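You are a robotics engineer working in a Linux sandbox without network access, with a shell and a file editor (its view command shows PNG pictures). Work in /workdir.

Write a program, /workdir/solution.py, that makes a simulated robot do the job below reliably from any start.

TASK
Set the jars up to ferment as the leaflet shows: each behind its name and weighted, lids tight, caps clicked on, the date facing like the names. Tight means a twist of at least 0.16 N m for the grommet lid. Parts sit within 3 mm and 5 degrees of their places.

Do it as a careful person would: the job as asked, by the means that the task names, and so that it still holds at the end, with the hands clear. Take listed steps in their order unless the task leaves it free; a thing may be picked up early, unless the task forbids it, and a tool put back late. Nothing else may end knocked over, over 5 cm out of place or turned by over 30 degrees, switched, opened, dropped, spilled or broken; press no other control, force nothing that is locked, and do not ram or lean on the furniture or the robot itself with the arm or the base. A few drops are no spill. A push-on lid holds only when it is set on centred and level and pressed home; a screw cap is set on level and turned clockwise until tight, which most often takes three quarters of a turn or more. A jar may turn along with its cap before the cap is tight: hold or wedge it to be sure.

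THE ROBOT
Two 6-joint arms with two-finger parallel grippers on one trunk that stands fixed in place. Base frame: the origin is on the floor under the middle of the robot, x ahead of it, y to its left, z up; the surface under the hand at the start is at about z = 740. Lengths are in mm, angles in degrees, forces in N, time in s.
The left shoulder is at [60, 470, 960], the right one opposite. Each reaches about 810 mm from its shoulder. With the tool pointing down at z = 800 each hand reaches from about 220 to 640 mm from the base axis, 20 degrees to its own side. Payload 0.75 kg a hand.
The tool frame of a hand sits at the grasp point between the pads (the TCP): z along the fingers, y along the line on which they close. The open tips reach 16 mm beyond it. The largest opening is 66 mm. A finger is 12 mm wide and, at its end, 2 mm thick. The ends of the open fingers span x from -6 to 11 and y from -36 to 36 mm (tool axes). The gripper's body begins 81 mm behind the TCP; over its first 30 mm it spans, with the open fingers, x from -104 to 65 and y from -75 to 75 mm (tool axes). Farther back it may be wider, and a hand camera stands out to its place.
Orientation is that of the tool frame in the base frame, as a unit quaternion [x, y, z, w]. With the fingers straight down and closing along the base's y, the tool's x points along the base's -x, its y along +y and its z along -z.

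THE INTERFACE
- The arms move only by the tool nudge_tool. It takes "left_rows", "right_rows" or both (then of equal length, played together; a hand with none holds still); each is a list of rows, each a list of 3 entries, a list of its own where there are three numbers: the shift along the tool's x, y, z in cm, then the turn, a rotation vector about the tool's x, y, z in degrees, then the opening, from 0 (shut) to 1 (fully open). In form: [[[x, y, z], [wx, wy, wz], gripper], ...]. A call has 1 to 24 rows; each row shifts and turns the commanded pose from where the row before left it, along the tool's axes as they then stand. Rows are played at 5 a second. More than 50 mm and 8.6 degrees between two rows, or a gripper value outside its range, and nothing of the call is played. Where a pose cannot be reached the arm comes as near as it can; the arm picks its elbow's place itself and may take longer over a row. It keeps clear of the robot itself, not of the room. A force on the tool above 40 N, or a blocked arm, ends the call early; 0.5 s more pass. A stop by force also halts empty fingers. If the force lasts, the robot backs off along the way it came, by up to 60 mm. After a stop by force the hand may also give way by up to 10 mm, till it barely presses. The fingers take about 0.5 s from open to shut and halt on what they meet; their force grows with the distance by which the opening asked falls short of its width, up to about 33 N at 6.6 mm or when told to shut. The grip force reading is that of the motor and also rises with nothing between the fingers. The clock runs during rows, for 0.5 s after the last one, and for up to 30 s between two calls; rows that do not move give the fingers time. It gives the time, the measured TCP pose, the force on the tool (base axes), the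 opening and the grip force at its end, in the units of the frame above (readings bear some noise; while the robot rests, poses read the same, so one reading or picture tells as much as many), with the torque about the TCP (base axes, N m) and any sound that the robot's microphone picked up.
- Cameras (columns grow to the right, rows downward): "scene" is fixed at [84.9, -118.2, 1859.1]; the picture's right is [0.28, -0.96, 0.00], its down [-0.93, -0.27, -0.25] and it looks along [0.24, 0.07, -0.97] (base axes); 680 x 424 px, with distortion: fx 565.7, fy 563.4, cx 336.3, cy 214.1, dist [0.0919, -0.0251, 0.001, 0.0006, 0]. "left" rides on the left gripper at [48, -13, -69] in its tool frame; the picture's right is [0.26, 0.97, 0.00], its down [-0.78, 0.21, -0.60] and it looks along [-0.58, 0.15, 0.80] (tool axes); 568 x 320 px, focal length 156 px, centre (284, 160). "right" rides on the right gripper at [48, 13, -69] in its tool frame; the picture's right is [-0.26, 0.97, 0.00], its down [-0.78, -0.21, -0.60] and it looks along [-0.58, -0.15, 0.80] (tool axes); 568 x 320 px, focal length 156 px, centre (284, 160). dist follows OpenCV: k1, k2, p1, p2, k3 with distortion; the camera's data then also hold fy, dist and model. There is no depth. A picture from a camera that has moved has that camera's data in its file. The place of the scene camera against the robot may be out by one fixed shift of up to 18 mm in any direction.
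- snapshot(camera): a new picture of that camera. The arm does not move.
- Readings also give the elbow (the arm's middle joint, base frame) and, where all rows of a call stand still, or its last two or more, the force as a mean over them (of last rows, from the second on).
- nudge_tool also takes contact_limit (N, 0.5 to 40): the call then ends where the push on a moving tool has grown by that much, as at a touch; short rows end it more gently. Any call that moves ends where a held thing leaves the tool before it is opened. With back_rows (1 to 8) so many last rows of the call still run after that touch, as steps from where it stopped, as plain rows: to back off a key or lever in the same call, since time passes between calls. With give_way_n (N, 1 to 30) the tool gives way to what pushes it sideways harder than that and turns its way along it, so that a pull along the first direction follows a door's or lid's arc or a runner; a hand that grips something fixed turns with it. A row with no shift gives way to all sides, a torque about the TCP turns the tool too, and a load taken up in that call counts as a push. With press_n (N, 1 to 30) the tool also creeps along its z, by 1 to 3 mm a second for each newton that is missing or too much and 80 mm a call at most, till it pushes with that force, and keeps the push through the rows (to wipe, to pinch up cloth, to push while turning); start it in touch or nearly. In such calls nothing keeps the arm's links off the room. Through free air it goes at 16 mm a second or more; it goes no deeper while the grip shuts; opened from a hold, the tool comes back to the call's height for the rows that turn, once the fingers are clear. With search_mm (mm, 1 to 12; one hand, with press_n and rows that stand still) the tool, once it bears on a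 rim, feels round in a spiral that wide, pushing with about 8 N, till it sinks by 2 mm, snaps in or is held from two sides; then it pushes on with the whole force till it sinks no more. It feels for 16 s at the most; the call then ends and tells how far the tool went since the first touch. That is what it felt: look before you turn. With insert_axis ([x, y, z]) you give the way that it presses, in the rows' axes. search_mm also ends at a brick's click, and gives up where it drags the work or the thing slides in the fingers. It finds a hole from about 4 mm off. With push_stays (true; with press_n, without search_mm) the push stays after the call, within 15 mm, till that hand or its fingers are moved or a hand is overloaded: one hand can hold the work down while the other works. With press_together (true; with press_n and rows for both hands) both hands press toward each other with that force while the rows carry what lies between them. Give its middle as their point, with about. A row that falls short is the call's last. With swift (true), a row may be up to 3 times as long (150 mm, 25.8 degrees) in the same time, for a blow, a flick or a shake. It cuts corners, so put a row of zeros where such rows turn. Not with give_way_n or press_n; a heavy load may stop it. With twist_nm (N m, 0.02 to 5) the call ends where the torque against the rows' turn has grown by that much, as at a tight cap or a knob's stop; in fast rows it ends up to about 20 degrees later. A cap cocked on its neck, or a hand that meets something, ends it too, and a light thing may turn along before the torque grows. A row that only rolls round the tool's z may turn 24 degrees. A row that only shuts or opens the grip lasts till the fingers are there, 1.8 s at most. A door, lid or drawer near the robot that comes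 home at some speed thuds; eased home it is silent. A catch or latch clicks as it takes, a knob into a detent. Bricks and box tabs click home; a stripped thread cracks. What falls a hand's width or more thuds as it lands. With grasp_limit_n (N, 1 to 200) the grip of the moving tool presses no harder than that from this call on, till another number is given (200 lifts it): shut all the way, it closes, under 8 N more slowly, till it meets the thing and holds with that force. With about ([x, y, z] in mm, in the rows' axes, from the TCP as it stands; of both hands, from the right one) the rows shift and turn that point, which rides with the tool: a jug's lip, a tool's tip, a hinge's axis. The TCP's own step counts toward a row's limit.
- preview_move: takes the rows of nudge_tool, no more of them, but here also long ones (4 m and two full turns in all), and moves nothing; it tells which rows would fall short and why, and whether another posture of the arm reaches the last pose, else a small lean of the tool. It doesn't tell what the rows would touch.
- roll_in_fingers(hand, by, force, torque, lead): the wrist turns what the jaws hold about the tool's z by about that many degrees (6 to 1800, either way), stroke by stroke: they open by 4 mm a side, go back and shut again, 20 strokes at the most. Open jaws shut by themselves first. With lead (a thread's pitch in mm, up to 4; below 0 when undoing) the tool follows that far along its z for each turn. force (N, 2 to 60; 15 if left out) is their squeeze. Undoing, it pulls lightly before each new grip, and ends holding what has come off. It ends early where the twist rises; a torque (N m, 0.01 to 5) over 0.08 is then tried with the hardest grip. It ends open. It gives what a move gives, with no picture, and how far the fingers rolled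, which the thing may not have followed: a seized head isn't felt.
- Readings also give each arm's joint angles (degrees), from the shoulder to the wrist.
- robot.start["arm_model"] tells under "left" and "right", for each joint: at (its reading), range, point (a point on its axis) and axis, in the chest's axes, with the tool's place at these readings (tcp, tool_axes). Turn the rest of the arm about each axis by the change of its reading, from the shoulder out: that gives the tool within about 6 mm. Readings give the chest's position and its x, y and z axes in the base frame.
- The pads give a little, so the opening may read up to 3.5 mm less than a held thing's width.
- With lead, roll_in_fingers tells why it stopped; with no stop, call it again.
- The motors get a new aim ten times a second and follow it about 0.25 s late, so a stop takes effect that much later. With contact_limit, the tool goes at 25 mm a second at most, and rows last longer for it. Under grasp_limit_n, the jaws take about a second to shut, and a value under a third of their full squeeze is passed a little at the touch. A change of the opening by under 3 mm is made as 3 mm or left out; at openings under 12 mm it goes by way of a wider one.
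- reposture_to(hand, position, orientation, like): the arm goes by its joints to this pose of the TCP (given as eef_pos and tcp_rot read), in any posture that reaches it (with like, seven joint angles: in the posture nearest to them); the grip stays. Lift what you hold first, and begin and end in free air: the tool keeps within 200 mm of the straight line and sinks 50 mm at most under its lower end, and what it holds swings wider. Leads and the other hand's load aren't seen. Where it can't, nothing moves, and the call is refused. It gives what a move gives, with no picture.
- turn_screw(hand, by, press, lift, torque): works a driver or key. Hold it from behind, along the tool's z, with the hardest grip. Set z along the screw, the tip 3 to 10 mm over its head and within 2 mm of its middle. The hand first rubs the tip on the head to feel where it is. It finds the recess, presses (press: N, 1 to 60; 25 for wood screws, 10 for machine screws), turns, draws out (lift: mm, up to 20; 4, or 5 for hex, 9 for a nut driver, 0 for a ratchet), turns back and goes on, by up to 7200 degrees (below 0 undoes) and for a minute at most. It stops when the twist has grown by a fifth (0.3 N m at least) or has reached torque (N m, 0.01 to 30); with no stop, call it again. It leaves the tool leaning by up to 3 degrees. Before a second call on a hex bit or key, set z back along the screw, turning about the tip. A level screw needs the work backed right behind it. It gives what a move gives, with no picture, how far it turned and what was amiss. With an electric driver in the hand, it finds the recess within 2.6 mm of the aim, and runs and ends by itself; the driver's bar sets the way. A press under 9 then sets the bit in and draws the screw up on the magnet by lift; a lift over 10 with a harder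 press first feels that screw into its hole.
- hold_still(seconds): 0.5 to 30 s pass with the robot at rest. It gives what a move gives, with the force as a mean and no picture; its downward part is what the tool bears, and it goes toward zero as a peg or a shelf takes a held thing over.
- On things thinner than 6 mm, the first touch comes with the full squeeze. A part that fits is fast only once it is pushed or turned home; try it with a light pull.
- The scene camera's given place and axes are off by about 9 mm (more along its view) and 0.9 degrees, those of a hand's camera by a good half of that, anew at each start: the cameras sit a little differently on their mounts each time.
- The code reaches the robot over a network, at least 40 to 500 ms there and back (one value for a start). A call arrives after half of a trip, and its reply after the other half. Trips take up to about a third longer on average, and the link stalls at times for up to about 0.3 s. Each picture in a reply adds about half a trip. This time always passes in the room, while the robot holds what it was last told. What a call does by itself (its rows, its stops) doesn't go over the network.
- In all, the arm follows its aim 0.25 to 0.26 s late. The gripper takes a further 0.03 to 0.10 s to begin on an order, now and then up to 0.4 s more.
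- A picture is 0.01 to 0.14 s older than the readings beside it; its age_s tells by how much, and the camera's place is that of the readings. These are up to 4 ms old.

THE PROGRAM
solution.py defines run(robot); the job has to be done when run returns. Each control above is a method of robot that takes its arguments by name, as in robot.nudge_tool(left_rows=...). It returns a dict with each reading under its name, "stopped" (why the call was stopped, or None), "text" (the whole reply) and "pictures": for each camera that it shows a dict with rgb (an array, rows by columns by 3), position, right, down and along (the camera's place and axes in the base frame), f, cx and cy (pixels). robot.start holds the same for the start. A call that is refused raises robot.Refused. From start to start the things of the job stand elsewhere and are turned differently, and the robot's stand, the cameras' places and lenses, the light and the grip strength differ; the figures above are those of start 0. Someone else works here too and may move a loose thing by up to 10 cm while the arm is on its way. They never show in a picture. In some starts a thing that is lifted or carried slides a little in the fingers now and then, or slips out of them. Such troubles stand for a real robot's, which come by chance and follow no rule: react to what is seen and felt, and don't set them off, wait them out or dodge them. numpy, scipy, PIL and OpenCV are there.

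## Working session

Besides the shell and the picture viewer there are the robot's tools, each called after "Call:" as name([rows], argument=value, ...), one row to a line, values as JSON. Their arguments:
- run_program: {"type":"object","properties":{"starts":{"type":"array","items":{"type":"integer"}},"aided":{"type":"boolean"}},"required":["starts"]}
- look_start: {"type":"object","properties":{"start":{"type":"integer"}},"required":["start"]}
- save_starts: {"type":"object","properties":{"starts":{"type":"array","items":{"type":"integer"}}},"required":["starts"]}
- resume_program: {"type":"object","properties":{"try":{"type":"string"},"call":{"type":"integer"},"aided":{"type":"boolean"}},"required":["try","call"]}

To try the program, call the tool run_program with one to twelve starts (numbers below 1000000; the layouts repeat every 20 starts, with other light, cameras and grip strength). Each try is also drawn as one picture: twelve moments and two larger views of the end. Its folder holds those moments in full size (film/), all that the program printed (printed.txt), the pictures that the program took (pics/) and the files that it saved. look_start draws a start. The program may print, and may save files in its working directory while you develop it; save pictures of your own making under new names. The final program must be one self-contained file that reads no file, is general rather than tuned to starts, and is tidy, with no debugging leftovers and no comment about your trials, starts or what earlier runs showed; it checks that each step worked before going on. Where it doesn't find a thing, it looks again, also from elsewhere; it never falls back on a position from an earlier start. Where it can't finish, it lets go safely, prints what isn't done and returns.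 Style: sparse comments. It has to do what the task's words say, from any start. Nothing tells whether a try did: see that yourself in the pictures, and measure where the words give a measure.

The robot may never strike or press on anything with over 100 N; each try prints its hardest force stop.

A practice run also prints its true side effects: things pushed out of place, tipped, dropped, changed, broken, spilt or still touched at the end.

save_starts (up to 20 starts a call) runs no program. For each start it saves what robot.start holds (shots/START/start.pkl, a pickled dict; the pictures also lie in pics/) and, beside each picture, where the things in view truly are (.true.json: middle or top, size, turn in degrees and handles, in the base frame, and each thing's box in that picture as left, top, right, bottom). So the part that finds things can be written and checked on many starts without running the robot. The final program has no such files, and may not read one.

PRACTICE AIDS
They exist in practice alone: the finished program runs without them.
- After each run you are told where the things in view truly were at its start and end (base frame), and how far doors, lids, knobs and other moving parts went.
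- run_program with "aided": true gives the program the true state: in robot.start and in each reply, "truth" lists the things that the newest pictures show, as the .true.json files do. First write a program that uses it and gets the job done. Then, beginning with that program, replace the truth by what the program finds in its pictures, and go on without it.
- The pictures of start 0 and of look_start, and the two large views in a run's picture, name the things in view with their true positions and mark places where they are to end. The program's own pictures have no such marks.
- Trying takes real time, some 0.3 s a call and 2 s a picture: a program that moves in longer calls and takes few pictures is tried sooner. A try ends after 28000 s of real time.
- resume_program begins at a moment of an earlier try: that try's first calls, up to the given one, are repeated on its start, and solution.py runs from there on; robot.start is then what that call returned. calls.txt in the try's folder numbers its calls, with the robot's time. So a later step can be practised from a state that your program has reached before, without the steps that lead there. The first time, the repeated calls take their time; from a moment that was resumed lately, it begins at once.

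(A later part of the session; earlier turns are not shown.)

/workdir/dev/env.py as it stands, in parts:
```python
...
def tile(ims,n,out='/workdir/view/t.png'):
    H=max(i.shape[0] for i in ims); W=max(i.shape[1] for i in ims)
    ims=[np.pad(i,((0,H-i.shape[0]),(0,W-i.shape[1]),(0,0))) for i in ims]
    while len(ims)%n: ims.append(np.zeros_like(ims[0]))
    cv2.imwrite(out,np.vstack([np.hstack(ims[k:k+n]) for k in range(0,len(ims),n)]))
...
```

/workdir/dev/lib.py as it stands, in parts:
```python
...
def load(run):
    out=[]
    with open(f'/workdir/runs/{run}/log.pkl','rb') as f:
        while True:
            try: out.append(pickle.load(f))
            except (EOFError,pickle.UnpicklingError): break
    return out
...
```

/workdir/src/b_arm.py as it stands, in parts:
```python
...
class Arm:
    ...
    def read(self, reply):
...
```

```bash
cd /workdir && cat src/da_find.py src/e_plan.py src/f_load.py
```

```text
CELL = 2.0
PLAN_X, PLAN_Y = np.arange(-170, 271, CELL), np.arange(-480, 481, CELL)
AROUND = circle(1, 0, 24).out


def zone(image, inner, outer):
    """The mean of a plan over a ring round each of its cells."""
    steps = CELL * np.arange(-int(outer / CELL) - 1, int(outer / CELL) + 2)
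    away = np.hypot(*np.meshgrid(steps, steps))
    weights = np.clip((outer - away) / CELL + 0.5, 0, 1) * np.clip((away - inner) / CELL + 0.5, 0, 1)
    return cv2.filter2D(image, -1, weights / weights.sum())


def beside(image, by):
    """The values of a plan at a distance from each of its cells."""
    shift = np.array([[1, 0, -by[1] / CELL], [0, 1, -by[0] / CELL]])
    return cv2.warpAffine(image, shift, image.shape[1::-1], borderMode=cv2.BORDER_REPLICATE)


def roundness(image, radius):
    """How much of a circle round each cell lies on edges that run along it."""
    image, parts = blur(image, 0.7), []
    for out in AROUND:
        across, along = (np.linalg.norm(beside(image, radius * out + step) - beside(image, radius * out - step), axis=2)
                         for step in (CELL * out, CELL * np.cross(Z, out)))
        parts.append((across - along) / (across + along + 0.12))
    return np.mean(parts, axis=0)


def ridge(image, radius):
    """How much of a circle round each cell is brighter than both its sides."""
    parts = [beside(image, radius * out) - np.maximum(*(beside(image, (radius + k) * out) for k in (-4, 4)))
             for out in AROUND]
    return np.clip(np.divide(parts, 0.1), -0.3, 1).mean(axis=0)


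class Plan:
    """The table from above, put together from several views. Colours are logarithms, over the mat's."""

    def __init__(self, views, frame):
        self.frame, self.mat_colours = frame, {}
        for view in views:
            colours = view.colours(self.points(MAT_Z)[::4, ::4]).reshape(-1, 3)
            blue = colours[colours[:, 2] > colours[:, 0] + 0.2]
            if len(blue) > 100:
                self.mat_colours[view] = np.median(blue, axis=0)

    def points(self, z):
        return (self.frame @ grid(PLAN_X, PLAN_Y, [z - CADDY_Z])).reshape(len(PLAN_X), len(PLAN_Y), 3)

    def colours(self, points, normal=Z, steepness=0.55):
        return np.array([view.colours(points, normal, steepness) - mat for view, mat in self.mat_colours.items()])

    def level(self, z, rank=0.5, unseen=0.0):
        """The colours that the views agree on at a height."""
        stack = np.sort(self.colours(self.points(z)), axis=0)
        place = rank * np.maximum(np.isfinite(stack).sum(axis=0, keepdims=True) - 1, 0)
        picks = [np.take_along_axis(stack, k(place).astype(int), axis=0)[0] for k in (np.floor, np.ceil)]
        return np.nan_to_num(np.mean(picks, axis=0), nan=unseen)

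    def mat(self):
        image = self.level(MAT_Z, unseen=9)
        blue = (np.ptp(image, axis=2) < 0.2) & (abs(image[..., 1]) < 0.5)
        cells = np.argwhere(cv2.morphologyEx(blue.astype(np.uint8), cv2.MORPH_OPEN, np.ones((7, 7))))
        low, high = np.percentile(cells, [0.2, 99.8], axis=0) * CELL + [PLAN_X[0], PLAN_Y[0]]
        return Block(self.frame @ Pose(at_height((low + high) / 2, 0)), *(high - low) / 2, 0, np.inf)

    def likeness(self, kind):
        """How much each cell looks like the place of a thing of that kind; about 1 at a true one."""
        if kind is SLATE:
            dark = np.clip(-self.level(MAT_Z + 60, 0.7).max(axis=2) / 0.4, 0, 1)
            return cv2.blur(dark, (21, 1))
        image = self.level(MAT_Z + {JAR: 76, WEIGHT: 9, LID: 15, AIRLOCK: 70, CAP: 12}[kind])
        red, green, blue = image.transpose(2, 0, 1).copy()
        if kind is JAR:
            return roundness(image, 25.2) * np.clip(zone(np.maximum(red, green) - blue, 0, 22) / 0.45, 0, 1) / 0.55
        if kind is AIRLOCK:
            return ridge(red, 14.6) / 0.7
        if kind is LID:
            white = np.clip(np.minimum(red - 0.3, blue + 0.2) / 0.4, 0, 1)
            return zone(white, 16, 25) - np.maximum(zone(white, 0, 5), zone(white, 32, 38))
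        paint = red - green - 0.5 if kind is CAP else 3 * np.minimum(green - (red + blue) / 2, green + 0.15)
        paint = np.clip(paint / 0.5, 0, 1)
        return zone(paint, 0, 16) - zone(paint, 22, 27)

    def check(self, kind, pose):
        """Fits the thing's edges in the best views. Gives its pose and how well they were met."""
        fits, middle = [], pose @ (0.7 * kind.height * Z)
        for view in sorted(self.mat_colours, key=lambda view: norm(view.camera.p - middle)):
            outline = outline_of(kind, pose.inv() @ view.camera.p)
            if len(fits) < 4 and np.isfinite(view.colours(pose @ outline.points)).mean() > 0.8:
                fits.append(sight(view, outline, pose, 10 if kind is SLATE else 4, view.hidden, 4.0 * (kind is SLATE)))
        pairs = [(a.towards(b, 0.5), (one + two) / 2) for (a, one), (b, two) in combinations(fits, 2)
                 if norm(a.p - b.p) < 4]
        return max(pairs, key=lambda pair: pair[1], default=(pose, 0))

    def find(self, kind, count, area, taken):
        """The poses of up to `count` things of a kind in an area, clear of the blocks that are taken."""
        points = self.points(MAT_Z + 4 * (kind is AIRLOCK))
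        score = self.likeness(kind) * (area.distance(points) < 5)
        for block in taken:
            score[block.distance(points) < 0.6 * kind.radius] = 0
        found = []
        while score.max() > 0.3 and len(found) < count + 5:
            peak = np.unravel_index(score.argmax(), score.shape)
            pose, met = self.check(kind, Pose(points[peak], self.frame.R))
            found.append((min(score[peak], 1) * met, pose, score[peak], met))
            score[np.linalg.norm(points - points[peak], axis=2) < 1.5 * kind.radius] = 0
        self.found = sorted(found, key=lambda item: -item[0])
        return [item[1] for item in self.found[:count] if item[0] > 0.3]

    def hue(self, points, normal=Z, steepness=0.55):
        """Green over red at those points: low for chilies, middling for carrots, high for greens."""
        colours = self.colours(points, normal, steepness)
        return np.nanmedian(colours[..., 1] - colours[..., 0])
def clearance(points, blocks):
    return min(block.distance(points).min() for block in blocks)


def hand_points(opening):
    sections = np.array([[[-1.5, 0, 16.8], [5.3, 0, 16.8], [5.3, 2.2, 16.8], [-1.5, 2.2, 16.8]],
                         [[-18, 4.6, -30], [18, 4.6, -30], [18, 23, -30], [-18, 23, -30]],
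                         [[-25, 7, -55], [33, 7, -55], [33, 39, -55], [-25, 39, -55]]])
    finger = np.vstack([np.linspace(a, b, 6).reshape(-1, 3) for a, b in zip(sections, sections[1:])]) + opening / 2 * Y
    body = grid([-38, 0, 38], np.linspace(-75, 75, 7), [-81])
    bracket = grid([-104, -82, -60], [-28, 0, 28], [-81])
    camera = grid([28, 48, 68], [-36, -12, 12, 36], [-62])
    return np.vstack([finger, finger * [1, -1, 1], body, bracket, camera])


def thing_points(kind):
    if kind is SLATE:
        return grid([0], [-25, 0, 25], [0, 35])
    return np.vstack([np.zeros(3)] + [circle(kind.radius, z * Z, 12).points for z in (0, kind.height / 2)])


def grip_pose(kind, place, yaw, lean):
    axes = pointing(yaw, lean)
    return Pose(place + kind.pads * Z - axes @ PAD, axes)


def stance(arm, kind, place, lean, blocks):
    """The cost and yaw of the best way for the hand to hold a thing at a place, if there is one."""
    outward = heading(place.p - arm.shoulder)
    yaws = outward + np.arange(-90, 91, 15)
    if kind is SLATE:
        yaws = [heading(place.R[:, 0]) - 90 * arm.side]
    found, hand = [], hand_points(kind.gap)
    for yaw in sorted(yaws, key=lambda yaw: abs(yaw - outward)):
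        tool = grip_pose(kind, place.p, yaw, lean)
        if arm.reaches(tool, 3) and arm.reaches(tool.shifted(kind.lift * Z), 3):
            room = clearance(tool @ hand, blocks)
            if room > 1.5:
                found.append((abs(yaw - outward) / 12 + 2 * max(12 - room, 0), yaw))
            if room > 12:
                break
    return min(found, default=None)


@dataclass
class Leg:
    """One arm takes a thing to a place."""
    cost: float
    arm: Arm
    lean: float
    take_yaw: float
    put_yaw: float
    place: Pose
    last: bool = False


def least_lean(arm, kind, places):
    """How far the hand has to lean outward to get there at all."""
    leans = np.radians(np.arange(0, 61, 5))
    away = np.linalg.norm((places - arm.shoulder - arm.errors[BASE])[..., :2], axis=-1, keepdims=True)
    up = places[..., 2:] + kind.pads + kind.lift - arm.shoulder[2] + (HAND + PAD[2]) * np.cos(leans)
    return 5 * np.sum(np.hypot(away - (HAND + PAD[2]) * np.sin(leans), up) > 600, axis=-1)


def plan_leg(arm, kind, start, place, most, blocks, take_blocks):
    least = max(least_lean(arm, kind, start.p), least_lean(arm, kind, place.p))
    legs = []
    for lean in np.arange(least, min(most, least + 20) + 1, 5):
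        put = stance(arm, kind, place, lean, blocks)
        take = put and stance(arm, kind, start, lean, take_blocks)
        if take:
            legs.append(Leg(0.6 * lean + take[0] + put[0], arm, lean, take[1], put[1], place))
            if take[0] + put[0] < 3:
                break
    return min(legs, key=lambda leg: leg.cost, default=None)


def plan_route(arms, thing, seat, blocks, seat_blocks, spots):
    """The next leg on a thing's way to its seat: straight there, or to a spot where it is taken anew."""
    kind = thing.kind
    direct = [plan_leg(arm, kind, thing.pose, seat, kind.lean, seat_blocks, blocks) for arm in arms]
    routes = [(leg.cost, replace(leg, last=True)) for leg in direct if leg]
    if kind not in (SLATE, AIRLOCK) and not any(cost < 18 for cost, _ in routes):
        room = np.min([block.distance(spots + Z) for block in blocks], axis=0) - kind.radius
        spots, room = spots[room > 6], room[room > 6]
        way = np.linalg.norm(spots - thing.pose.p, axis=1)
        for first in arms:
            for second in arms:
                leans = [np.maximum(least_lean(arm, kind, spots), least_lean(arm, kind, end.p))
                         for arm, end in ((first, thing.pose), (second, seat))]
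                guess = leans[0] + 2 * leans[1] + np.maximum(22 - room, 0) + 0.02 * way
                order = [k for k in np.argsort(guess) if leans[0][k] <= 35 and leans[1][k] <= kind.lean]
                for k in order[:4] + order[4:80:8]:
                    spot = Pose(spots[k])
                    one = plan_leg(first, kind, thing.pose, spot, 35, blocks, blocks)
                    two = one and plan_leg(second, kind, spot, seat, kind.lean, seat_blocks, blocks)
                    if two:
                        routes.append((18 + 0.5 * one.cost + two.cost + 0.2 * guess[k], one))
    if not routes:
        raise Trouble(f"no arm can bring the {thing} to its place")
    return min(routes, key=lambda route: route[0])[1]


def within_reach(arm, pose, spare=0.0):
    """The pose, drawn in towards the shoulder as far as need be."""
    while arm.joints_for(pose)[2] < LOWEST[2] + spare + 0.1:
        pose = pose.shifted(4 * unit(at_height(arm.shoulder - pose.p, 0)))
    return pose


def plan_path(arm, goal, points, blocks, floor):
    """Joint values that take `points` of the tool up, over the blocks and down to `goal`; far ways over `floor`."""
    def raised(pose, z):
        return within_reach(arm, Pose(at_height(pose.p, max(z, pose.p[2])), pose.R))

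    def room(path, floor=0):
        swept = np.array([arm.tool_at(q) @ points for q in path])
        return min(clearance(swept, blocks), swept[..., 2].min() - floor)

    start, best = arm.goal, None
    ends = min(room([arm.aim]), room([arm.joints_for(goal)]), 8)
    for z in np.arange(min(start.p[2], goal.p[2]), 1090, 15):
        up, over = raised(start, z), raised(goal, z)
        across = arm.sweep(arm.joints_for(up), arm.joints_for(over))
        path = arm.line(start, up, 120) + across + arm.line(over, goal, 120)
        score = min(room(across, floor if norm((goal.p - start.p)[:2]) > 70 else 0) - 14, room(path) - ends + 1)
        if best is None or score > best[0]:
            best = score, path
        if score >= 0:
            break
    if best[0] < -8:
        raise Trouble("there is no free way for the hand")
    return best[1]


@dataclass
class Load:
    """A thing between the fingers."""
    arm: Arm
    thing: Thing
    hold: Pose  # in the tool's frame
    seated: bool = False

    @property
    def pose(self):
        return self.arm.tool @ self.hold

    @property
    def held(self):
        return abs(self.arm.opening - self.thing.kind.width) < 4

    def tool_for(self, pose):
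        return pose @ self.hold.inv()

    def move(self, *poses, **options):
        self.arm.move(*map(self.tool_for, poses), **options)

    def settle(self, pose, within, tries):
        self.arm.settle(self.tool_for(pose), within, self.hold.p, tries)

    def bear(self, force, aside=np.zeros(3)):
        """Presses the thing down with that force; 0 just carries it."""
        self.arm.press((self.thing.kind.weight * (force <= 0) - force) * Z + aside)

    def sight(self, view):
        """Measures how the thing sits in the fingers. Gives the parts of the picture that are hidden."""
        kind = self.thing.kind

        def refined(hold):
            pose = view.tool @ hold
            outline = outline_of(kind, pose.inv() @ view.camera.p)
            pose, met = fit(view, outline, pose, [1.5, 0.7, 1, 0.7, 2, 0.5], view.hidden, kind.pads * Z)
            return view.tool.inv() @ pose, met

        hold, met = refined(self.hold)
        if met < 0.75:
            outline = outline_of(kind, self.hold.inv() @ view.arm.mount().p)
            slid = [Pose(PAD + x * X + z * Z, turn(tip * Y)) @ self.hold.shifted(-PAD)
                    for x, z, tip in grid(np.arange(-6, 6.1, 1.2), np.arange(-4.5, 12.1, 1.5), np.arange(-18, 19, 3))]
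            candidates = view.tool @ np.array([other @ outline.points for other in slid])
            normal = view.trace(outline.moved(view.tool @ self.hold))[1]
            other, better = refined(slid[best_laid(view, candidates, normal, view.hidden)])
            if better > met + 0.12:
                hold, met = other, better
        if met > 0.4:
            self.hold = hold
        self.met = met
        return view.cover(view.hidden.copy(), view.tool @ self.hold @ bulk(kind))

    def peck(self, rim):
        """Comes down lightly on the rim of a seat. True if the thing went in."""
        self.move(rim.shifted(6 * Z), speed=40)
        self.move(rim.shifted(-2 * Z), speed=18)
        for force in (1.5, 3, 4.5):
            self.bear(force)
            if self.pose.p[2] < rim.p[2] - 3.3:
                return True
            if self.arm.force[2] > 4.5:
                break
        self.arm.push = self.thing.kind.weight * Z
        return False

    def lower(self, seat):
        """Goes down till the thing stands. True if that is at the seat."""
        self.arm.push = np.zeros(3)
        self.move(seat.shifted(-Z), speed=30)
        for force in (2, 4, 7, 10):
            self.bear(force)
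            down = self.pose.p[2] < seat.p[2] + min(self.thing.kind.depth / 2, 6)
            if down and (force > 4 or self.arm.force[2] > 3):
                return True
        return False

    def steer(self, seat, force):
        """Presses down, and makes up for the hand's drift to the side."""
        drift = at_height(self.pose.p - seat.p, 0)
        self.arm.aim = self.arm.joints_for(self.arm.goal.shifted(-0.6 * drift))
        self.bear(force)

    def click(self, seat, most):
        """Presses harder and harder till a snap is heard, and eases off."""
        force = 3
        while force < most and not self.arm.snapped:
            force += 3
            self.steer(seat, force)
        for force in (*range(force - 6, 1, -6), 1):
            self.steer(seat, force)
```

```bash
cd /workdir && cat src/g_scene.py src/h_job.py
```

```text
PLACES = np.vstack([POCKETS, SLOT])
COUNTS = {CAP: 3, LID: 3, JAR: 3, WEIGHT: 3, AIRLOCK: 3, SLATE: 1}
CONTENTS = grid(range(-14, 15, 4), range(-14, 15, 4), [76])
NAME_PLATE = grid([-44], range(-32, 33, 4), range(-21, -6, 2))


class Scene:
    """What is known of the table, and how the hands get about over it."""

    def __init__(self, robot):
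        self.arms = [Arm(robot, "left"), Arm(robot, "right")]
        self.caddy = self.mat = self.load = None
        self.things, self.stacks = [], [[] for _ in PLACES]
        self.fixtures = [Block(Pose(np.zeros(3)), 900, 900, 0, 900)]

    def loose(self, kind=None):
        placed = sum(self.stacks, [])
        return [thing for thing in self.things if thing not in placed and kind in (None, thing.kind)]

    def blocks(self, *without):
        caddy = [Block(self.caddy @ Pose(8 * X), 52, 150, 0, CADDY_Z)] if self.caddy else []
        return caddy + self.fixtures + [thing.block for thing in self.things if thing not in without]

    def spots(self):
        """Places on the mat where a thing can be set down for a while."""
        xs, ys = (np.arange(-half + 30, half - 29, step) for half, step in ((self.mat.half_x, 6), (self.mat.half_y, 12)))
        return self.mat.pose @ grid(xs, ys, [MAT_Z - CADDY_Z])

    def travel(self, arm, goal):
        load = self.load if self.load and self.load.arm is arm else None
        points = hand_points(arm.opening if load else max(arm.grip, arm.opening))
        if load:
            points = np.vstack([points, load.hold @ thing_points(load.thing.kind)])
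        floor = max((thing.block.top for thing in self.loose() if not load or thing is not load.thing), default=0)
        arm.follow(plan_path(arm, goal, points, self.blocks(load and load.thing), floor))

    def park(self, arm):
        place = Pose(arm.shoulder + [250, 20 * arm.side, 50], pointing(0))
        if norm(arm.tool.p - place.p) > 30:
            self.travel(arm, place)

    def make_room(self, arm):
        self.park(self.arms[arm is self.arms[0]])

    def view_from(self, arm, pose):
        """Looks from that pose, or from as near to it as the arm gets."""
        self.travel(arm, within_reach(arm, pose, 8))
        arm.play([arm.command])
        return arm.look()

    def view_over(self, arm, point, yaw):
        return self.view_from(arm, Pose(at_height(point - 45 * turn(yaw * Z)[:, 0], 1000), pointing(yaw)))

    def view_half(self, arm, caddy, shift):
        return [self.view_over(arm, caddy @ [x + shift, arm.side * (y + shift), 0], arm.side * (yaw + shift))
                for x, y, yaw in ((40, 110, 0), (130, 230, -20), (120, 350, -35), (40, 290, 0))]

    def calibrate(self, arm):
        """Learns the arm's errors from the caddy's edges. Gives the caddy's x, y and yaw, and the views."""
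        for x, y in ((330, 110), (400, 150), (270, 80), (330, 250), (400, 40)):
            arm.move(Pose(np.array([x, arm.side * y, 1030.0]), pointing(0)), rest=1)
            view = arm.look()
            match_fingers(arm, [view])
            view.update()
            values = spot_caddy(view)
            match = values is not None and match_caddy(view, caddy_pose(values))
            if match:
                break
        else:
            raise Trouble("the caddy was not found")
        views, matches = [view], [match]
        values = calibrate(arm, views, matches, values)
        for pose in calibration_poses(arm, caddy_pose(values)):
            arm.move(pose, rest=1)
            views.append(arm.look())
            matches.append(match_caddy(views[-1], caddy_pose(values)))
            match_fingers(arm, views)
            values = calibrate(arm, views, matches, values)
        if sum(map(bool, matches)) < 4:
            raise Trouble(f"the {arm.name} camera does not make out the caddy")
        return values, views

    def survey(self):
        caddies, views = [], []
        for arm in self.arms:
            self.make_room(arm)
            values, seen = self.calibrate(arm)
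            caddies.append(values)
            views += seen + self.view_half(arm, caddy_pose(values), 0)
        self.caddy = unite(self.arms, caddies)
        for shift in (30, -30, None):
            if self.take_stock(views):
                break
            if shift is None:
                raise Trouble("not all parts were found")
            views += self.view_all(shift)
        self.note_fixtures()
        self.read_names()

    def view_all(self, shift):
        views = []
        for arm in self.arms:
            self.make_room(arm)
            views += self.view_half(arm, self.caddy, shift)
        return views

    def take_stock(self, views):
        for view in views:
            view.update()
        plan = Plan(views, self.caddy)
        self.mat, self.things = plan.mat(), []
        for kind, count in COUNTS.items():
            taken = self.blocks()[:1] + [thing.block for thing in self.things]
            self.things += [Thing(kind, pose) for pose in plan.find(kind, count, self.mat, taken)]
        for jar in self.loose(JAR):
            jar.hue = plan.hue(jar.pose @ CONTENTS)
        return len(self.things) == sum(COUNTS.values())

    def note_fixtures(self):
        """The robot's platform, the leaflet that leans behind the mat, and the stands of the airlocks and the slate."""
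        self.fixtures = [Block(Pose(np.zeros(3)), 172, 700, 0, 825)]
        self.fixtures += [Block(self.mat.pose @ Pose((self.mat.half_x + 145 + 25 * k) * X), 115, 700, 0, 830 + 60 * k)
                          for k in range(4)]
        self.fixtures += [Block(Pose(thing.pose.p, self.caddy.R), 18, 36, 0, 778)
                          for thing in self.things if thing.kind in (SLATE, AIRLOCK)]

    def read_names(self):
        """The name plates have the colours of the jars' contents, so both sort alike by hue."""
        arm = min(self.arms, key=lambda arm: norm(arm.shoulder - self.caddy.p))
        self.make_room(arm)
        for back in (70, 50, 90):
            view = self.view_from(arm, Pose(self.caddy @ [-back, 0, 115], pointing(self.caddy.yaw, 25)))
            plates = [view.colours(self.caddy @ (NAME_PLATE + pocket), -self.caddy.R[:, 0], 0.2) for pocket in POCKETS]
            hues = [np.median(plate[:, 1] - plate[:, 0]) for plate in plates]
            self.hues = hues
            if np.diff(np.sort(hues)).min() > 0.08:
                for jar, place in zip(sorted(self.loose(JAR), key=lambda jar: jar.hue), np.argsort(hues)):
                    jar.place = place
                return
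        raise Trouble("the names could not be read")

    def seek(self, thing):
        """Finds a thing anew: round the place where it was, then all over the mat."""
        arm, last = min(self.arms, key=lambda arm: norm(arm.shoulder - thing.pose.p)), thing.pose.p
        self.make_room(arm)
        views = [self.view_over(arm, last + [x, y, 0], yaw) for x, y, yaw in ((0, 75, -15), (45, 0, 0), (-10, -75, 15))]
        for area in (Block(Pose(last), 0, 0, 130, np.inf), self.mat, None):
            if area is None:
                raise Trouble(f"the {thing} was not found")
            if area is self.mat:
                views += self.view_all(0)
            plan = Plan(views, self.caddy)
            taken = self.blocks()[:1] + [other.block for other in self.things if other is not thing]
            found = plan.find(thing.kind, 3, area, taken)
            if thing.kind is JAR:
                found = [pose for pose in found if abs(plan.hue(pose @ CONTENTS) - thing.hue) < 0.13]
            if found:
                thing.pose = found[0]
                return

    def locate(self, view, thing, reach, hidden=None):
        outline = outline_of(thing.kind, thing.pose.inv() @ view.camera.p)
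        hidden = view.hidden if hidden is None else hidden
        pose, met = sight(view, outline, thing.pose, reach, hidden, 3.0 * (thing.kind is SLATE))
        if met > 0.45:
            thing.pose = pose
        self.met = met
        return met > 0.45

    def locate_caddy(self, view, place, hidden):
        outline = CADDY_TOP + SLOT_RIM
        outline = outline[np.linalg.norm(outline.points - PLACES[place], axis=1) < 85]
        for thing in sum(self.stacks, []):
            view.cover(hidden, thing.pose @ bulk(thing.kind))
        pose, met = sight(view, outline, self.caddy, 4, hidden, 0.7)
        if met > 0.45:
            self.caddy = pose
        self.met = met
        return met > 0.45


STEPS = ([(SLATE, 3)] + [(kind, k) for kind in (JAR, WEIGHT, LID) for k in (2, 1, 0)]
         + [(kind, k) for kind in (AIRLOCK, CAP) for k in (0, 1, 2)])
SWING = 160  # degrees that the wrist turns to either side


class Job(Scene):
    def __init__(self, robot):
        super().__init__(robot)
        self.arm = self.thing = self.leg = None  # those at work

    def base(self, kind, place):
        """The thing that the next one is set on, if it isn't the caddy."""
        stack = self.stacks[place]
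        return None if kind in (SLATE, JAR) else stack[0] if kind in (WEIGHT, LID) else stack[-1]

    def seat(self, kind, place):
        base = self.base(kind, place)
        return Pose(at_height(base.pose.p if base else self.caddy @ PLACES[place], kind.seat), self.caddy.R)

    def grasp(self, yaw, lean):
        """Looks at the thing from close by and shuts the fingers on it."""
        arm, thing, kind, expected = self.arm, self.thing, self.thing.kind, self.thing.pose.p
        self.make_room(arm)
        arm.grip = kind.gap
        hover = grip_pose(kind, expected, yaw, lean).shifted(kind.lift * Z)
        self.travel(arm, hover)
        arm.settle(hover, 3, tries=2)
        if not self.locate(arm.look(), thing, 8) or norm(thing.pose.p - expected) > 7:
            raise Trouble(f"the {thing} is not where it was")
        if kind is SLATE:
            yaw += wrap(2 * (thing.pose.yaw + 90 - yaw)) / 2
        grip = grip_pose(kind, thing.pose.p, yaw, lean)
        arm.settle(grip.shifted((kind.lift - 6) * Z), 1.2)
        leeway = np.array([2.5, 2.5, 5] if kind.height > 50 else [2, 2.5, 2])
        for attempt in range(8):
            arm.move(grip.shifted(5 * Z), speed=50)
            arm.move(grip, speed=15)
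            miss = (arm.tool @ PAD - grip @ PAD) @ turn(yaw * Z)
            if np.all(abs(miss) < leeway * (1 + 0.07 * attempt)):
                break
            arm.trim += np.clip(0.5 * (arm.aim - arm.q), -1, 1)
            arm.move(grip.shifted(12 * Z), speed=40)
        else:
            raise Trouble(f"the fingers did not get round the {thing}")
        hold = arm.tool.inv() @ Pose(thing.pose.p, thing.pose.R if kind is SLATE else turn(arm.tool.yaw * Z))
        hold.p[1] = 0
        arm.fingers(0)
        self.load = Load(arm, thing, hold)
        if not self.load.held:
            raise Trouble(f"the fingers missed the {thing}")
        return self.load

    def release(self):
        """Opens the fingers on the standing thing and draws back."""
        load, arm, thing = self.load, self.arm, self.thing
        arm.drag[:] = 0
        load.bear(1)
        thing.pose = Pose(at_height(load.pose.p, thing.pose.p[2]), turn(load.pose.yaw * Z))
        arm.push, self.load = np.zeros(3), None
        arm.fingers(thing.kind.gap)
        arm.move(arm.goal.shifted(thing.kind.lift * Z), speed=60, rest=1)

    def see_standing(self):
        for _ in range(3):
            if self.locate(self.arm.look(), self.thing, 6):
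                return
            self.arm.move(self.arm.goal.shifted(8 * Z) @ Pose(np.zeros(3), turn(8 * Z)), speed=60, rest=1)
        raise Trouble(f"the {self.thing} does not stand where it was set")

    def set_down(self, place):
        load = self.load
        self.travel(load.arm, load.tool_for(place.shifted(25 * Z)))
        load.settle(place.shifted(25 * Z), 3, 2)
        load.sight(load.arm.look())
        load.move(place.shifted(12 * Z), speed=50)
        if not load.lower(place):
            raise Trouble(f"the {load.thing} cannot be set down")
        load.thing.pose = place
        self.release()
        self.see_standing()

    def aim_at(self, place, axes):
        """Holds the load beside its seat and measures both in one picture."""
        load, arm, kind = self.load, self.arm, self.thing.kind
        base, seat = self.base(kind, place), Pose(self.seat(kind, place).p, axes)
        tool = load.tool_for(seat.shifted((kind.depth + 20) * Z))
        points = np.vstack([hand_points(kind.width), load.hold @ thing_points(kind)])
        for aside in (1, -1, 0):
            beside = tool.shifted(aside * arm.side * (2 * kind.radius + 8) * tool.R[:, 1] * (kind is not SLATE))
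            if aside and not (arm.reaches(beside, 2) and clearance(beside @ points, self.blocks(load.thing)) > 8):
                continue
            self.travel(arm, beside)
            arm.settle(beside, 4, tries=1)
            view = arm.look()
            hidden = load.sight(view)
            if self.locate(view, base, 5, hidden) if base else self.locate_caddy(view, place, hidden):
                return Pose(self.seat(kind, place).p, self.caddy.R if kind is SLATE else axes)
        raise Trouble(f"the seat of the {load.thing} is not in sight")

    def insert(self, place, axes):
        """Sets the load into its seat, feeling for the way in."""
        load, kind = self.load, self.thing.kind
        for attempt in range(12):
            seat = self.aim_at(place, axes)
            spread = min(0.25 * attempt, 1.6) * turn(137.5 * attempt * Z)[:, 0]
            rim = seat.shifted(kind.depth * Z + spread)
            load.move(rim.shifted(16 * Z), rim.shifted(10 * Z), speed=70)
            load.settle(rim.shifted(10 * Z), 0.5, 6)
            if any(load.peck(rim) for _ in range(3)) and load.lower(seat):
                load.thing.pose, load.seated = seat, True
                return
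            load.arm.push = kind.weight * Z
            load.move(rim.shifted(16 * Z), speed=40)
        raise Trouble(f"the {load.thing} did not go into its seat")

    def centre(self, seat):
        """Sets the weight down anew till it lies in the middle."""
        load = self.load
        for _ in range(8):
            miss = at_height(load.pose.p - seat.p, 0)
            if norm(miss) < 0.9:
                break
            goal = Pose(at_height((load.arm.goal @ load.hold).p - 0.6 * miss, seat.p[2]), seat.R)
            load.arm.push = np.zeros(3)
            load.move(goal.shifted(7 * Z), speed=40)
            load.lower(goal)

    def bring(self, place):
        """Brings the thing into its seat, by way of a free spot where one grasp won't do. Ends holding it."""
        thing, kind = self.thing, self.thing.kind
        for _ in range(4):
            seat = self.seat(kind, place)
            if not self.load:
                self.leg = plan_route(self.arms, thing, seat, self.blocks(thing),
                                      self.blocks(thing, *self.stacks[place]), self.spots())
                self.arm = self.leg.arm
                self.grasp(self.leg.take_yaw, self.leg.lean)
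                self.arm.push, self.arm.snapped = kind.weight * Z, False
                self.arm.move(self.arm.goal.shifted(kind.lift * Z), speed=60)
            if self.leg.last:
                yaw = heading(seat.p - self.arm.shoulder) + SWING if kind is LID else self.leg.put_yaw
                return self.insert(place, seat.R if kind is SLATE else turn(yaw * Z))
            self.set_down(Pose(self.leg.place.p, turn(self.leg.put_yaw * Z)))
        raise Trouble(f"the {thing} did not get to its place")

    def screw(self):
        """Turns the lid down, pressing the jar against its pocket so that it can't turn along."""
        lid, arm = self.thing, self.arm
        inward, yaw = unit(at_height(arm.shoulder - lid.pose.p, 0)), heading(lid.pose.p - arm.shoulder) + SWING
        free, total = [], 0
        for down, aside in ((4, 0), (8, 6), (11, 7.5), (14, 9)):
            load = self.load or self.grasp(yaw, 0)
            load.seated, start = True, lid.pose.p
            load.move(Pose(start, turn(yaw * Z)), speed=30)
            load.bear(down, aside * inward)
            turned = tight = 0
            while turned < 2 * SWING and tight < 2:
                turned = min(turned + (80 if not aside else 10 if tight else 32), 2 * SWING)
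                lid.pose = Pose(at_height(start, max(start[2] - PITCH * turned / 360, TIGHT_Z)))
                load.move(Pose(lid.pose.p, turn((yaw - turned) * Z)), rest=bool(aside))
                twist = arm.torque[2]
                self.twists.append((down, turned, twist, load.pose.p - start))
                if not aside:
                    free.append(twist)
                tight = tight + 1 if twist > min(np.median(free), 0.12) + 0.18 else 0
            total += turned
            load.move(Pose(lid.pose.p, turn((yaw - turned + 1.5 * bool(tight)) * Z)))
            self.release()
            self.see_standing()
            if tight >= 2 and total > 440:
                return
        raise Trouble("the lid did not get tight")

    def click(self):
        """Presses the cap home: as it is held, and else with the shut fingers on its top."""
        cap, arm = self.thing, self.arm
        if self.load:
            self.load.click(cap.pose, 24)
            self.release()
            self.see_standing()
        if not arm.snapped:
            axes = pointing(heading(cap.pose.p - arm.shoulder), self.leg.lean)
            tool = Pose(cap.pose.p + CAP.height * Z - axes @ TIPS, axes)
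            finger = Load(arm, cap, tool.inv() @ cap.pose)
            arm.grip = 0
            self.travel(arm, tool.shifted(18 * Z))
            finger.settle(cap.pose.shifted(10 * Z), 1, 4)
            finger.move(cap.pose, speed=20)
            finger.click(cap.pose, 30)
            arm.push, arm.grip = np.zeros(3), CAP.gap
            arm.move(grip_pose(CAP, cap.pose.p, arm.goal.yaw, self.leg.lean).shifted(CAP.lift * Z), speed=40, rest=2)
            self.see_standing()
        if not arm.snapped:
            raise Trouble("the cap did not click")

    def draw_back(self):
        """After a mishap: lets go of what stands or is lost, and lifts the hand."""
        arm, load = self.arm, self.load
        if load and (load.seated or not load.held):
            if not load.seated:
                load.thing.pose = Pose(at_height(load.pose.p, load.thing.pose.p[2]), load.thing.pose.R)
            self.load = None
        arm.push = self.thing.kind.weight * Z * bool(self.load)
        arm.relax()
        if not self.load:
            arm.fingers(self.thing.kind.gap)
        arm.move(within_reach(arm, arm.goal.shifted(self.thing.kind.lift * Z)), speed=50)

    def keep_trying(self, step, tries, seek=False):
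        for _ in range(tries - 1):
            try:
                return step()
            except Trouble as trouble:
                print(f"{trouble}; trying again")
                self.draw_back()
                if seek and not self.load:
                    self.seek(self.thing)
        return step()

    def fit_in(self, kind, place):
        seat = self.seat(kind, place)
        self.thing = min((thing for thing in self.loose(kind) if thing.place in (None, place)),
                         key=lambda thing: norm(thing.pose.p - seat.p))
        self.keep_trying(lambda: self.bring(place), 7, seek=True)
        if kind is LID:
            self.keep_trying(self.screw, 3)
        elif kind is CAP:
            self.keep_trying(self.click, 3)
        else:
            if kind is WEIGHT:
                self.centre(self.thing.pose)
            self.release()
            self.see_standing()
        self.stacks[place].append(self.thing)

    def work(self):
        self.survey()
        for kind, place in STEPS:
            self.fit_in(kind, place)
        for arm in self.arms:
            self.park(arm)
```

```bash
cd /workdir && cat dev/y1.py dev/rec.py dev/env.py dev/lib.py dev/f1.py dev/f2.py dev/build.sh dev/state.py dev/w8.py; ls runs | tail -30; ls shots/40
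```

```text
import time as _time, traceback as _tb, builtins as _bi
KINDS={k.name:k for k in COUNTS}
_log=open('log.txt','w')
def log(*a): _bi.print(*a,file=_log,flush=True)
def print(*a): log('  !!',JOB.robot.n,*a); _bi.print(JOB.robot.n,*a)
def foot(t): return JOB.G@(np.array(t['centre'])-KINDS[t['name'].split()[-1]].height/2*Z)
def tname(t): return t.kind.name+('' if t.place is None else str(t.place))
class Dev(Job):
    def __init__(self,robot):
        super().__init__(robot); self.robot=robot; self.twists=[]; self.G=None; self.seen={}
    def truth(self,kind,near):
        T=[t for t in self.robot.last.get('truth') or [] if t['name'].endswith(kind.name)]
        return min(T,key=lambda t:norm(foot(t)-near),default=None) if self.G else None
    def vs(self,thing,p):
        t=self.truth(thing.kind,p)
        return f"e-t {p-foot(t)} tilt {t.get('tilt')}" if t else ''
    def note(self,view,tag,thing,prior,hold=None):
        self.robot.note('view',name=tag,kind=thing.kind.name,label=thing.place,c=prior.p,R=prior.R,arm=view.arm.name,errors=view.arm.errors.copy(),q=view.q,opening=view.opening,hold=hold and (hold.p,hold.R),load=self.load and (self.load.thing.kind.name,self.load.hold.p,self.load.hold.R))
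    def view_from(self,arm,pose):
        v=super().view_from(arm,pose)
        for t in self.robot.last.get('truth') or []: self.seen[tuple(t['centre'])]=t
        self.robot.note('view',name='over',kind='',arm=arm.name,errors=arm.errors.copy(),q=v.q,opening=v.opening)
        return v
    def take_stock(self,views):
        ok=super().take_stock(views); self.board=self.caddy; T=list(self.seen.values())
        A=np.array([t['centre'] for t in T if t['name']=='airlock']); self.true_caddy=None
        if len(A):
            self.true_caddy=np.round((A.mean(0)[:2]-[155,-290])/50)*50; self.G=self.board@Pose(np.array([*self.true_caddy,CADDY_Z])).inv()
        log('caddy',self.caddy.p,round(self.caddy.yaw,1),'true',self.true_caddy,'mat',self.mat.half_x,self.mat.half_y,self.arms[0].errors,self.arms[1].errors)
        if self.G: log('found',' '.join(f"{t.kind.name}:{min(norm(foot(u)-t.pose.p) for u in T if u['name'].endswith(t.kind.name)):.1f}" for t in self.things),[round(t.hue,2) for t in self.loose(JAR)])
        self.robot.note('survey',views=[(v.arm.name,v.q,v.opening,v.rgb.astype(np.uint8),v.lens) for v in views],errors={a.name:a.errors for a in self.arms},caddy=np.r_[self.caddy.p[:2],self.caddy.yaw],
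            things=[(t['name'].split()[-1],foot(t),t['name'].split()[-2] if 'jar' in t['name'] else '') for t in T if t['name'].split()[-1] in KINDS])
        return ok
    def read_names(self):
        try: super().read_names()
        finally: log('names',np.array(self.hues)*10,[(t.place,t.pose.p) for t in self.loose(JAR)])
    def seek(self,thing):
        old=thing.pose.p; log(f'  SEEK {self.robot.n}',tname(thing),old)
        try: super().seek(thing)
        finally: log('  ->',thing.pose.p,self.vs(thing,thing.pose.p))
    def locate(self,view,thing,reach,hidden=None):
        prior=thing.pose; ok=super().locate(view,thing,reach,hidden); self.note(view,'locate',thing,prior)
        log(f'   {self.robot.n} locate {tname(thing)} {self.met:.2f} moved',(thing.pose.p-prior.p)[:2],self.vs(thing,thing.pose.p)); return ok
    def locate_caddy(self,view,place,hidden):
        ok=super().locate_caddy(view,place,hidden); log(f'   {self.robot.n} caddy {self.met:.2f}',(self.caddy.p-self.board.p)[:2],round(self.caddy.yaw-self.board.yaw,1)); return ok
    def grasp(self,yaw,lean):
        log(f'  {self.robot.n} grasp {tname(self.thing)} {self.arm.name} lean {lean} at',self.thing.pose.p,'to',self.leg.place.p,'trim',self.arm.trim)
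        load=super().grasp(yaw,lean); log('   hold',load.hold.p,'open',self.arm.opening); return load
    def insert(self,place,axes):
        super().insert(place,axes); log(f'   {self.robot.n} seated',self.load.pose.p-self.thing.pose.p,'F',self.arm.force,self.vs(self.thing,self.load.pose.p))
    def screw(self):
        self.twists=[]
        try: super().screw()
        finally: log('   twists',' '.join(f'{d}/{a}:{t:.2f}/{p[2]:.0f}' for d,a,t,p in self.twists))
    def release(self):
        log('   let go at',self.load.pose.p-self.thing.pose.p,'F',self.arm.force); super().release()
    def fit_in(self,kind,place):
        log(f'== {self.robot.n} {kind.name} {place}'); self.save(); super().fit_in(kind,place)
    def save(self):
        B=lambda b:(b.pose.p,b.pose.R,b.half_x,b.half_y,b.radius,b.top)
        self.robot.note('state',n=self.robot.n,true_caddy=self.true_caddy,caddy=(self.caddy.p,self.caddy.R),board=(self.board.p,self.board.R),fixtures=[B(b) for b in self.fixtures],mat=B(self.mat),
            things=[(t.kind.name,t.pose.p,t.pose.R,t.hue,t.place) for t in self.things],stacks=[[self.things.index(t) for t in s] for s in self.stacks],arms=[{k:v for k,v in a.__dict__.items() if k not in('robot','reply')} for a in self.arms])
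    def restore(self):
        S=_pk.loads(STATE); B=lambda b:Block(Pose(*b[:2]),*b[2:]); self.caddy=Pose(*S['caddy']); self.board=Pose(*S['board']); self.fixtures=[B(b) for b in S['fixtures']]; self.mat=B(S['mat'])
        self.things=[Thing(KINDS[k],Pose(p,R),h,l) for k,p,R,h,l in S['things']]; self.stacks=[[self.things[k] for k in s] for s in S['stacks']]
        for a,d in zip(self.arms,S['arms']): a.__dict__.update(d)
        self.true_caddy=S['true_caddy']; self.robot.n=S['n']; del STEPS[:sum(map(len,self.stacks))]
        if self.true_caddy is not None: self.G=self.board@Pose(np.array([*self.true_caddy,CADDY_Z])).inv()
        self.survey=lambda:None
_sight,_peck,_steer=Load.sight,Load.peck,Load.steer
def sight_(self,view):
    old=self.hold; r=_sight(self,view); d=old.inv()@self.hold; JOB.note(view,'held',self.thing,view.tool@old,old)
    log(f'   {JOB.robot.n} held {self.met:.2f} shift',d.p,'turn',turn_of(d.R),JOB.vs(self.thing,self.pose@[0,0,self.thing.kind.height/2]-self.thing.kind.height/2*Z),'est',round(self.pose.tilt,1)); return r
def peck_(self,rim):
    r=_peck(self,rim); out=unit(at_height(rim.p-self.arm.shoulder,0)); e=self.pose.p-rim.p; log('    peck',r,np.array([e@out,e@np.cross(Z,out),e[2]]),'F',self.arm.force[2],'push',self.arm.push[2]); return r
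def steer_(self,seat,force):
    _steer(self,seat,force); log('    press',force,self.pose.p-seat.p,self.arm.force,self.arm.snapped)
Load.sight,Load.peck,Load.steer=sight_,peck_,steer_
def run(robot):
    global JOB
    np.set_printoptions(precision=1,suppress=True,linewidth=200); t0=_time.time()
    JOB=job=Dev(Recorder(robot))
    if 'STATE' in globals(): job.restore()
    if 'LAST' in globals(): del STEPS[LAST:]
    try: job.work(); log('DONE')
    except Exception as e: log(_tb.format_exc()[-900:]); print('FAILED',repr(e)[:150])
    log('real',round(_time.time()-t0),'calls',job.robot.n)

import pickle as _pk, os as _os
class Recorder:
    def __init__(self, robot):
        self._r = robot; self.start = robot.start; self.Refused = robot.Refused
        self._f = open('log.pkl', 'wb'); self.n = 0; self.last = robot.start
        self._put(('start', {}, robot.start))
    def _put(self, x):
        _pk.dump(x, self._f); self._f.flush()
    def note(self, tag, **kw):
        self._put(('note', tag, kw))
    def __getattr__(self, name):
        fn = getattr(self._r, name)
        def call(**kw):
            try:
                r = fn(**kw)
            except self.Refused as e:
                self._put(('refused', (name, kw), str(e))); raise
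            self.n += 1; self.last = r
            self._put((name, kw, r)); return r
        return call
import glob, sys, os
sys.path.insert(0,'/workdir/dev')
from lib import load
exec(''.join(open(f).read() for f in sorted(glob.glob('/workdir/src/[a-y]*_*.py'))))
np.set_printoptions(precision=2,suppress=True,linewidth=200)
class Fake:
    def __init__(s,start): s.start=start
def noted_views(run):
    L=load(run); start=L[0][2]; out=[]; n=0
    for name,kw,r in L[1:]:
        if name=='note':
            if kw=='view':
                arm=Arm(Fake(start),r['arm']); arm.errors=r['errors']
                v=View(arm,pic,r['q'],r['opening']); v.note=r; v.n=n; v.truth=truth; out.append(v)
            continue
        if name=='refused': continue
        n+=1
        if name=='snapshot': pic=r['pictures'][kw['camera']]; truth=r.get('truth')
    return start,out
def big(v,centre,half,s,gamma=0.8):
    u=v.project(np.array(centre,float)).round().astype(int); x0,y0=u[0]-half,u[1]-half
    im=np.pad(v.rgb,((400,400),(400,400),(0,0)))[y0+400:y0+400+2*half,x0+400:x0+400+2*half]
    im=cv2.resize((255*(im/255)**gamma).astype(np.uint8)[...,::-1],None,fx=s,fy=s,interpolation=cv2.INTER_CUBIC)
    def dots(P,col=(0,255,255)):
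        for p in (v.project(P)-[x0,y0]+.5)*s-.5: cv2.circle(im,tuple(np.int32(p.round())),1,col,-1)
    return im,dots
def tile(ims,n,out='/workdir/view/t.png'):
    H=max(i.shape[0] for i in ims); W=max(i.shape[1] for i in ims)
    ims=[np.pad(i,((0,H-i.shape[0]),(0,W-i.shape[1]),(0,0))) for i in ims]
    while len(ims)%n: ims.append(np.zeros_like(ims[0]))
    cv2.imwrite(out,np.vstack([np.hstack(ims[k:k+n]) for k in range(0,len(ims),n)]))
def survey_of(run):
    L=load(run); start=L[0][2]; S=[r for n,t,r in L if n=='note' and t=='survey'][0]
    arms={n:Arm(Fake(start),n) for n in ('left','right')}
    for n in arms: arms[n].errors=S['errors'][n]
    V=[View(arms[name],dict(rgb=rgb,f=lens[0],cx=lens[1]+.5,cy=lens[2]+.5),q,op) for name,q,op,rgb,lens in S['views']]
    return V,caddy_pose(S['caddy']),S['things']
import pickle, numpy as np, cv2, json
from scipy.spatial.transform import Rotation as Rot
np.set_printoptions(precision=2,suppress=True,linewidth=200)
def load(run):
    out=[]
    with open(f'/workdir/runs/{run}/log.pkl','rb') as f:
        while True:
            try: out.append(pickle.load(f))
            except (EOFError,pickle.UnpicklingError): break
    return out
def shots(run):
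    L=load(run); last=L[0][2]; out=[]; cmd={}
    for n,kw,r in L:
        if n=='note':
            if kw=='cmd': cmd[r['h']]=r
            continue
        if n=='refused' or n=='preview_move': continue
        if n=='snapshot':
            c=kw['camera']; out.append(dict(cam=c,pic=r['pictures'][c],st=last,rep=r,cmd=cmd.get(c)))
        else: last=r
    return L[0][2],out
def fk_nom(h,q):
    sg=1 if h=='left' else -1
    a=np.radians(q)
    Rz=lambda t:Rot.from_rotvec([0,0,t]).as_matrix(); Ry=lambda t:Rot.from_rotvec([0,t,0]).as_matrix(); Rx=lambda t:Rot.from_rotvec([t,0,0]).as_matrix()
    R=Rz(-sg*a[0])@Ry(a[1]); p=np.array([60,sg*470,960.])+R@[60,0,300]; e=p
    R=R@Ry(a[3]-np.pi/2); p=p+R@[300,0,0]
    R=R@Rx(-sg*a[4])@Ry(a[5])@Rx(-sg*a[6]); p=p+R@[199.7,0,0]
    return p,R@np.array([[0,0,1],[0,1,0],[-1,0,0]]),e
def plot(panels,out='/workdir/view/t.png',W=1300,H=150):
    """panels: list of lists of 1-d arrays"""
    ims=[]
    for P in panels:
        im=np.full((H,W,3),255,np.uint8); lo=min(np.nanmin(a) for a in P); hi=max(np.nanmax(a) for a in P)+1e-9
        for a,col in zip(P,((0,0,0),(0,0,255),(255,0,0),(0,160,0),(200,0,200))):
            pts=np.c_[40+np.arange(len(a))*(W-50)/max(len(a)-1,1),H-6-(np.array(a)-lo)/(hi-lo)*(H-12)].round().astype(np.int32)
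            cv2.polylines(im,[pts],False,col,1,cv2.LINE_AA)
            for p in pts: cv2.circle(im,tuple(p),1,col,-1)
        cv2.putText(im,'%.2f'%hi,(0,12),0,.4,(0,0,0)); cv2.putText(im,'%.2f'%lo,(0,H-4),0,.4,(0,0,0)); im[-1]=128; ims.append(im)
    cv2.imwrite(out,np.vstack(ims))
exec(open('/workdir/dev/env.py').read())
import time
for run in sys.argv[1:]:
    V,caddy,T=survey_of(run); t0=time.time()
    plan=Plan(V,caddy); taken=[Block(caddy@Pose(8*X),52,150,0,CADDY_Z)]; mat=plan.mat()
    print(run,len(plan.mat_colours),'mat',(caddy.inv()@mat.pose).p[:2],mat.half_x,mat.half_y)
    for kind in (CAP,LID,JAR,WEIGHT,AIRLOCK,SLATE):
        P=plan.find(kind,1 if kind is SLATE else 3,mat,taken); tr=[(p,l) for k,p,l in T if k==kind.name]
        s=''
        for sc,pose,like,met in plan.found[:len(tr)+1]:
            p,l=min(tr,key=lambda t:norm(t[0]-pose.p)); d=norm((p-pose.p)[:2])
            s+=f' [{like:.2f} {met:.2f} d{d:.0f}'+(f' {l} {plan.hue(pose@grid(range(-14,15,4),range(-14,15,4),[76])):.2f}' if l and d<9 else '')+']'
        print('  ',kind.name,len(P),s)
        taken+=[Thing(kind,p).block for p in P]
    print('   time',round(time.time()-t0,1))
exec(open('/workdir/dev/env.py').read())
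V,caddy,T=survey_of(sys.argv[1]); plan=Plan(V,caddy); ims=[]
def show(a): return cv2.resize(np.clip(a[::-1,::-1]*200,0,255).astype(np.uint8),None,fx=1.6,fy=1.6)
for kind,z,rank in ((JAR,76,.5),(AIRLOCK,70,.5),(SLATE,58,.8)):
    ims.append(show(np.exp(plan.level(MAT_Z+z,rank))[...,::-1]*[.7,.55,.42])); ims.append(show(np.dstack([plan.likeness(kind)]*3)))
tile(ims,2)
#!/bin/sh
# build.sh [dev files]: concatenates the sources into solution.py
cd /workdir && cat src/[a-y]*_*.py "$@" > solution.py && python -c "import ast;ast.parse(open('solution.py').read())"
import sys,pickle
sys.path.insert(0,'/workdir/dev')
from lib import load
S=[r for n,t,r in load(sys.argv[1]) if n=='note' and t=='state' and r['n']==int(sys.argv[2])][-1]
open('/workdir/dev/_state.py','w').write('\nSTATE=%r\n'%pickle.dumps(S))
exec(open('/workdir/dev/env.py').read())
ims=[]
for run in sys.argv[1:]:
    start,V=noted_views(run); _,caddy,T=survey_of(run)
    for v in V[-3:-1]:
        im=np.ascontiguousarray(v.rgb[...,::-1].astype(np.uint8))
        for k in POCKETS:
            P=caddy@(NAME_PLATE+k)
            for p in v.project(P)[[0,7,-8,-1]]: cv2.circle(im,tuple(np.int32(p.round())),1,(0,255,255),-1)
            c=v.colours(P,-caddy.R[:,0],.2); print(np.isnan(c).mean(),np.nanmedian(c[:,1]-c[:,0]),end=' | ')
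        print(); ims.append(im)
tile(ims,2)
004_start6
004_start7
005_start0
005_start4
005_start6
005_start7
006_start0
006_start4
007_start0
007_start1
008_start0
009_start0
010_start0
011_start0
012_start0
012_start3
013_start0
014_start0
015_start0
016_start0
017_start0
018_start0
019_start1
020_start1
020_start4
020_start9
021_start22
021_start33
021_start35
021_start36
pics
start.pkl
```

View /workdir/start0/pics/000_scene.png

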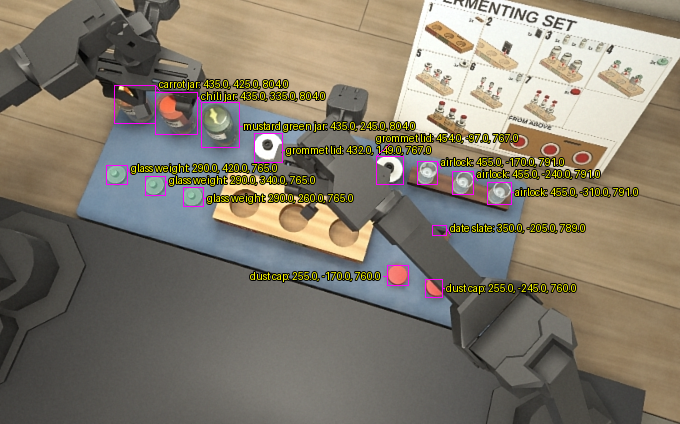

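```bash
cd /workdir && ls shots/40/pics && cat shots/40/pics/000_left.true.json | head -c 1500; echo; cat > dev/c1.py <<'EOF'
exec(open('/workdir/dev/env.py').read())
import pickle
ims=[]
for n in list(range(40,80)):
    S=pickle.load(open(f'/workdir/shots/{n}/start.pkl','rb'))
    for h in ('left','right'):
        ims.append(cv2.resize(np.asarray(S['pictures'][h]['rgb'])[...,::-1].astype(np.uint8),None,fx=.33,fy=.33,interpolation=cv2.INTER_AREA))
tile(ims,8)
EOF
python dev/c1.py
```

```text
000_left.json
000_left.png
000_left.true.json
000_right.json
000_right.png
000_right.true.json
000_scene.json
000_scene.png
000_scene.true.json
{"time_s": 0.0, "things": [{"name": "chili jar", "centre": [435.0, 335.0, 804.0], "size": [56.0, 56.0, 100.0], "yaw": -90.0, "tilt": 0, "foot_top_z": [754.0, 854.0], "box": [311, 142, 335, 178]}, {"name": "glass weight", "centre": [290.0, 420.0, 765.0], "size": [38.0, 38.0, 22.0], "yaw": -90.0, "tilt": 0, "foot_top_z": [754.0, 776.0], "box": [367, 105, 384, 121]}, {"name": "airlock", "centre": [455.0, -170.0, 791.0], "size": [32.0, 32.0, 66.0], "yaw": -90.0, "tilt": 0, "foot_top_z": [758.0, 824.0], "box": [91, 92, 127, 112]}, {"name": "mustard green jar", "centre": [435.0, 245.0, 804.0], "size": [56.0, 56.0, 100.0], "yaw": -90.0, "tilt": 0, "foot_top_z": [754.0, 854.0], "box": [281, 132, 304, 168]}, {"name": "glass weight", "centre": [290.0, 340.0, 765.0], "size": [38.0, 38.0, 22.0], "yaw": -90.0, "tilt": 0, "foot_top_z": [754.0, 776.0], "box": [340, 94, 357, 110]}, {"name": "airlock", "centre": [455.0, -240.0, 791.0], "size": [32.0, 32.0, 66.0], "yaw": -90.0, "tilt": 0, "foot_top_z": [758.0, 824.0], "box": [64, 80, 92, 99]}, {"name": "carrot jar", "centre": [435.0, 425.0, 804.0], "size": [56.0, 56.0, 100.0], "yaw": -90.0, "tilt": 0, "foot_top_z":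 [754.0, 854.0]}, {"name": "glass weight", "centre": [290.0, 260.0, 765.0], "size": [38.0, 38.0, 22.0], "yaw": -90.0, "tilt": 0, "foot_top_z": [754.0, 776.0], "box": [311, 82, 327, 100]}, {"name": "airlock", "centre": [455.0, -310.0, 791.0], "size": [32.0, 32.0, 66.0], "yaw": -90.0, "tilt": 0, "foot_top_z": [758.0, 824.0], "box": [2,
```

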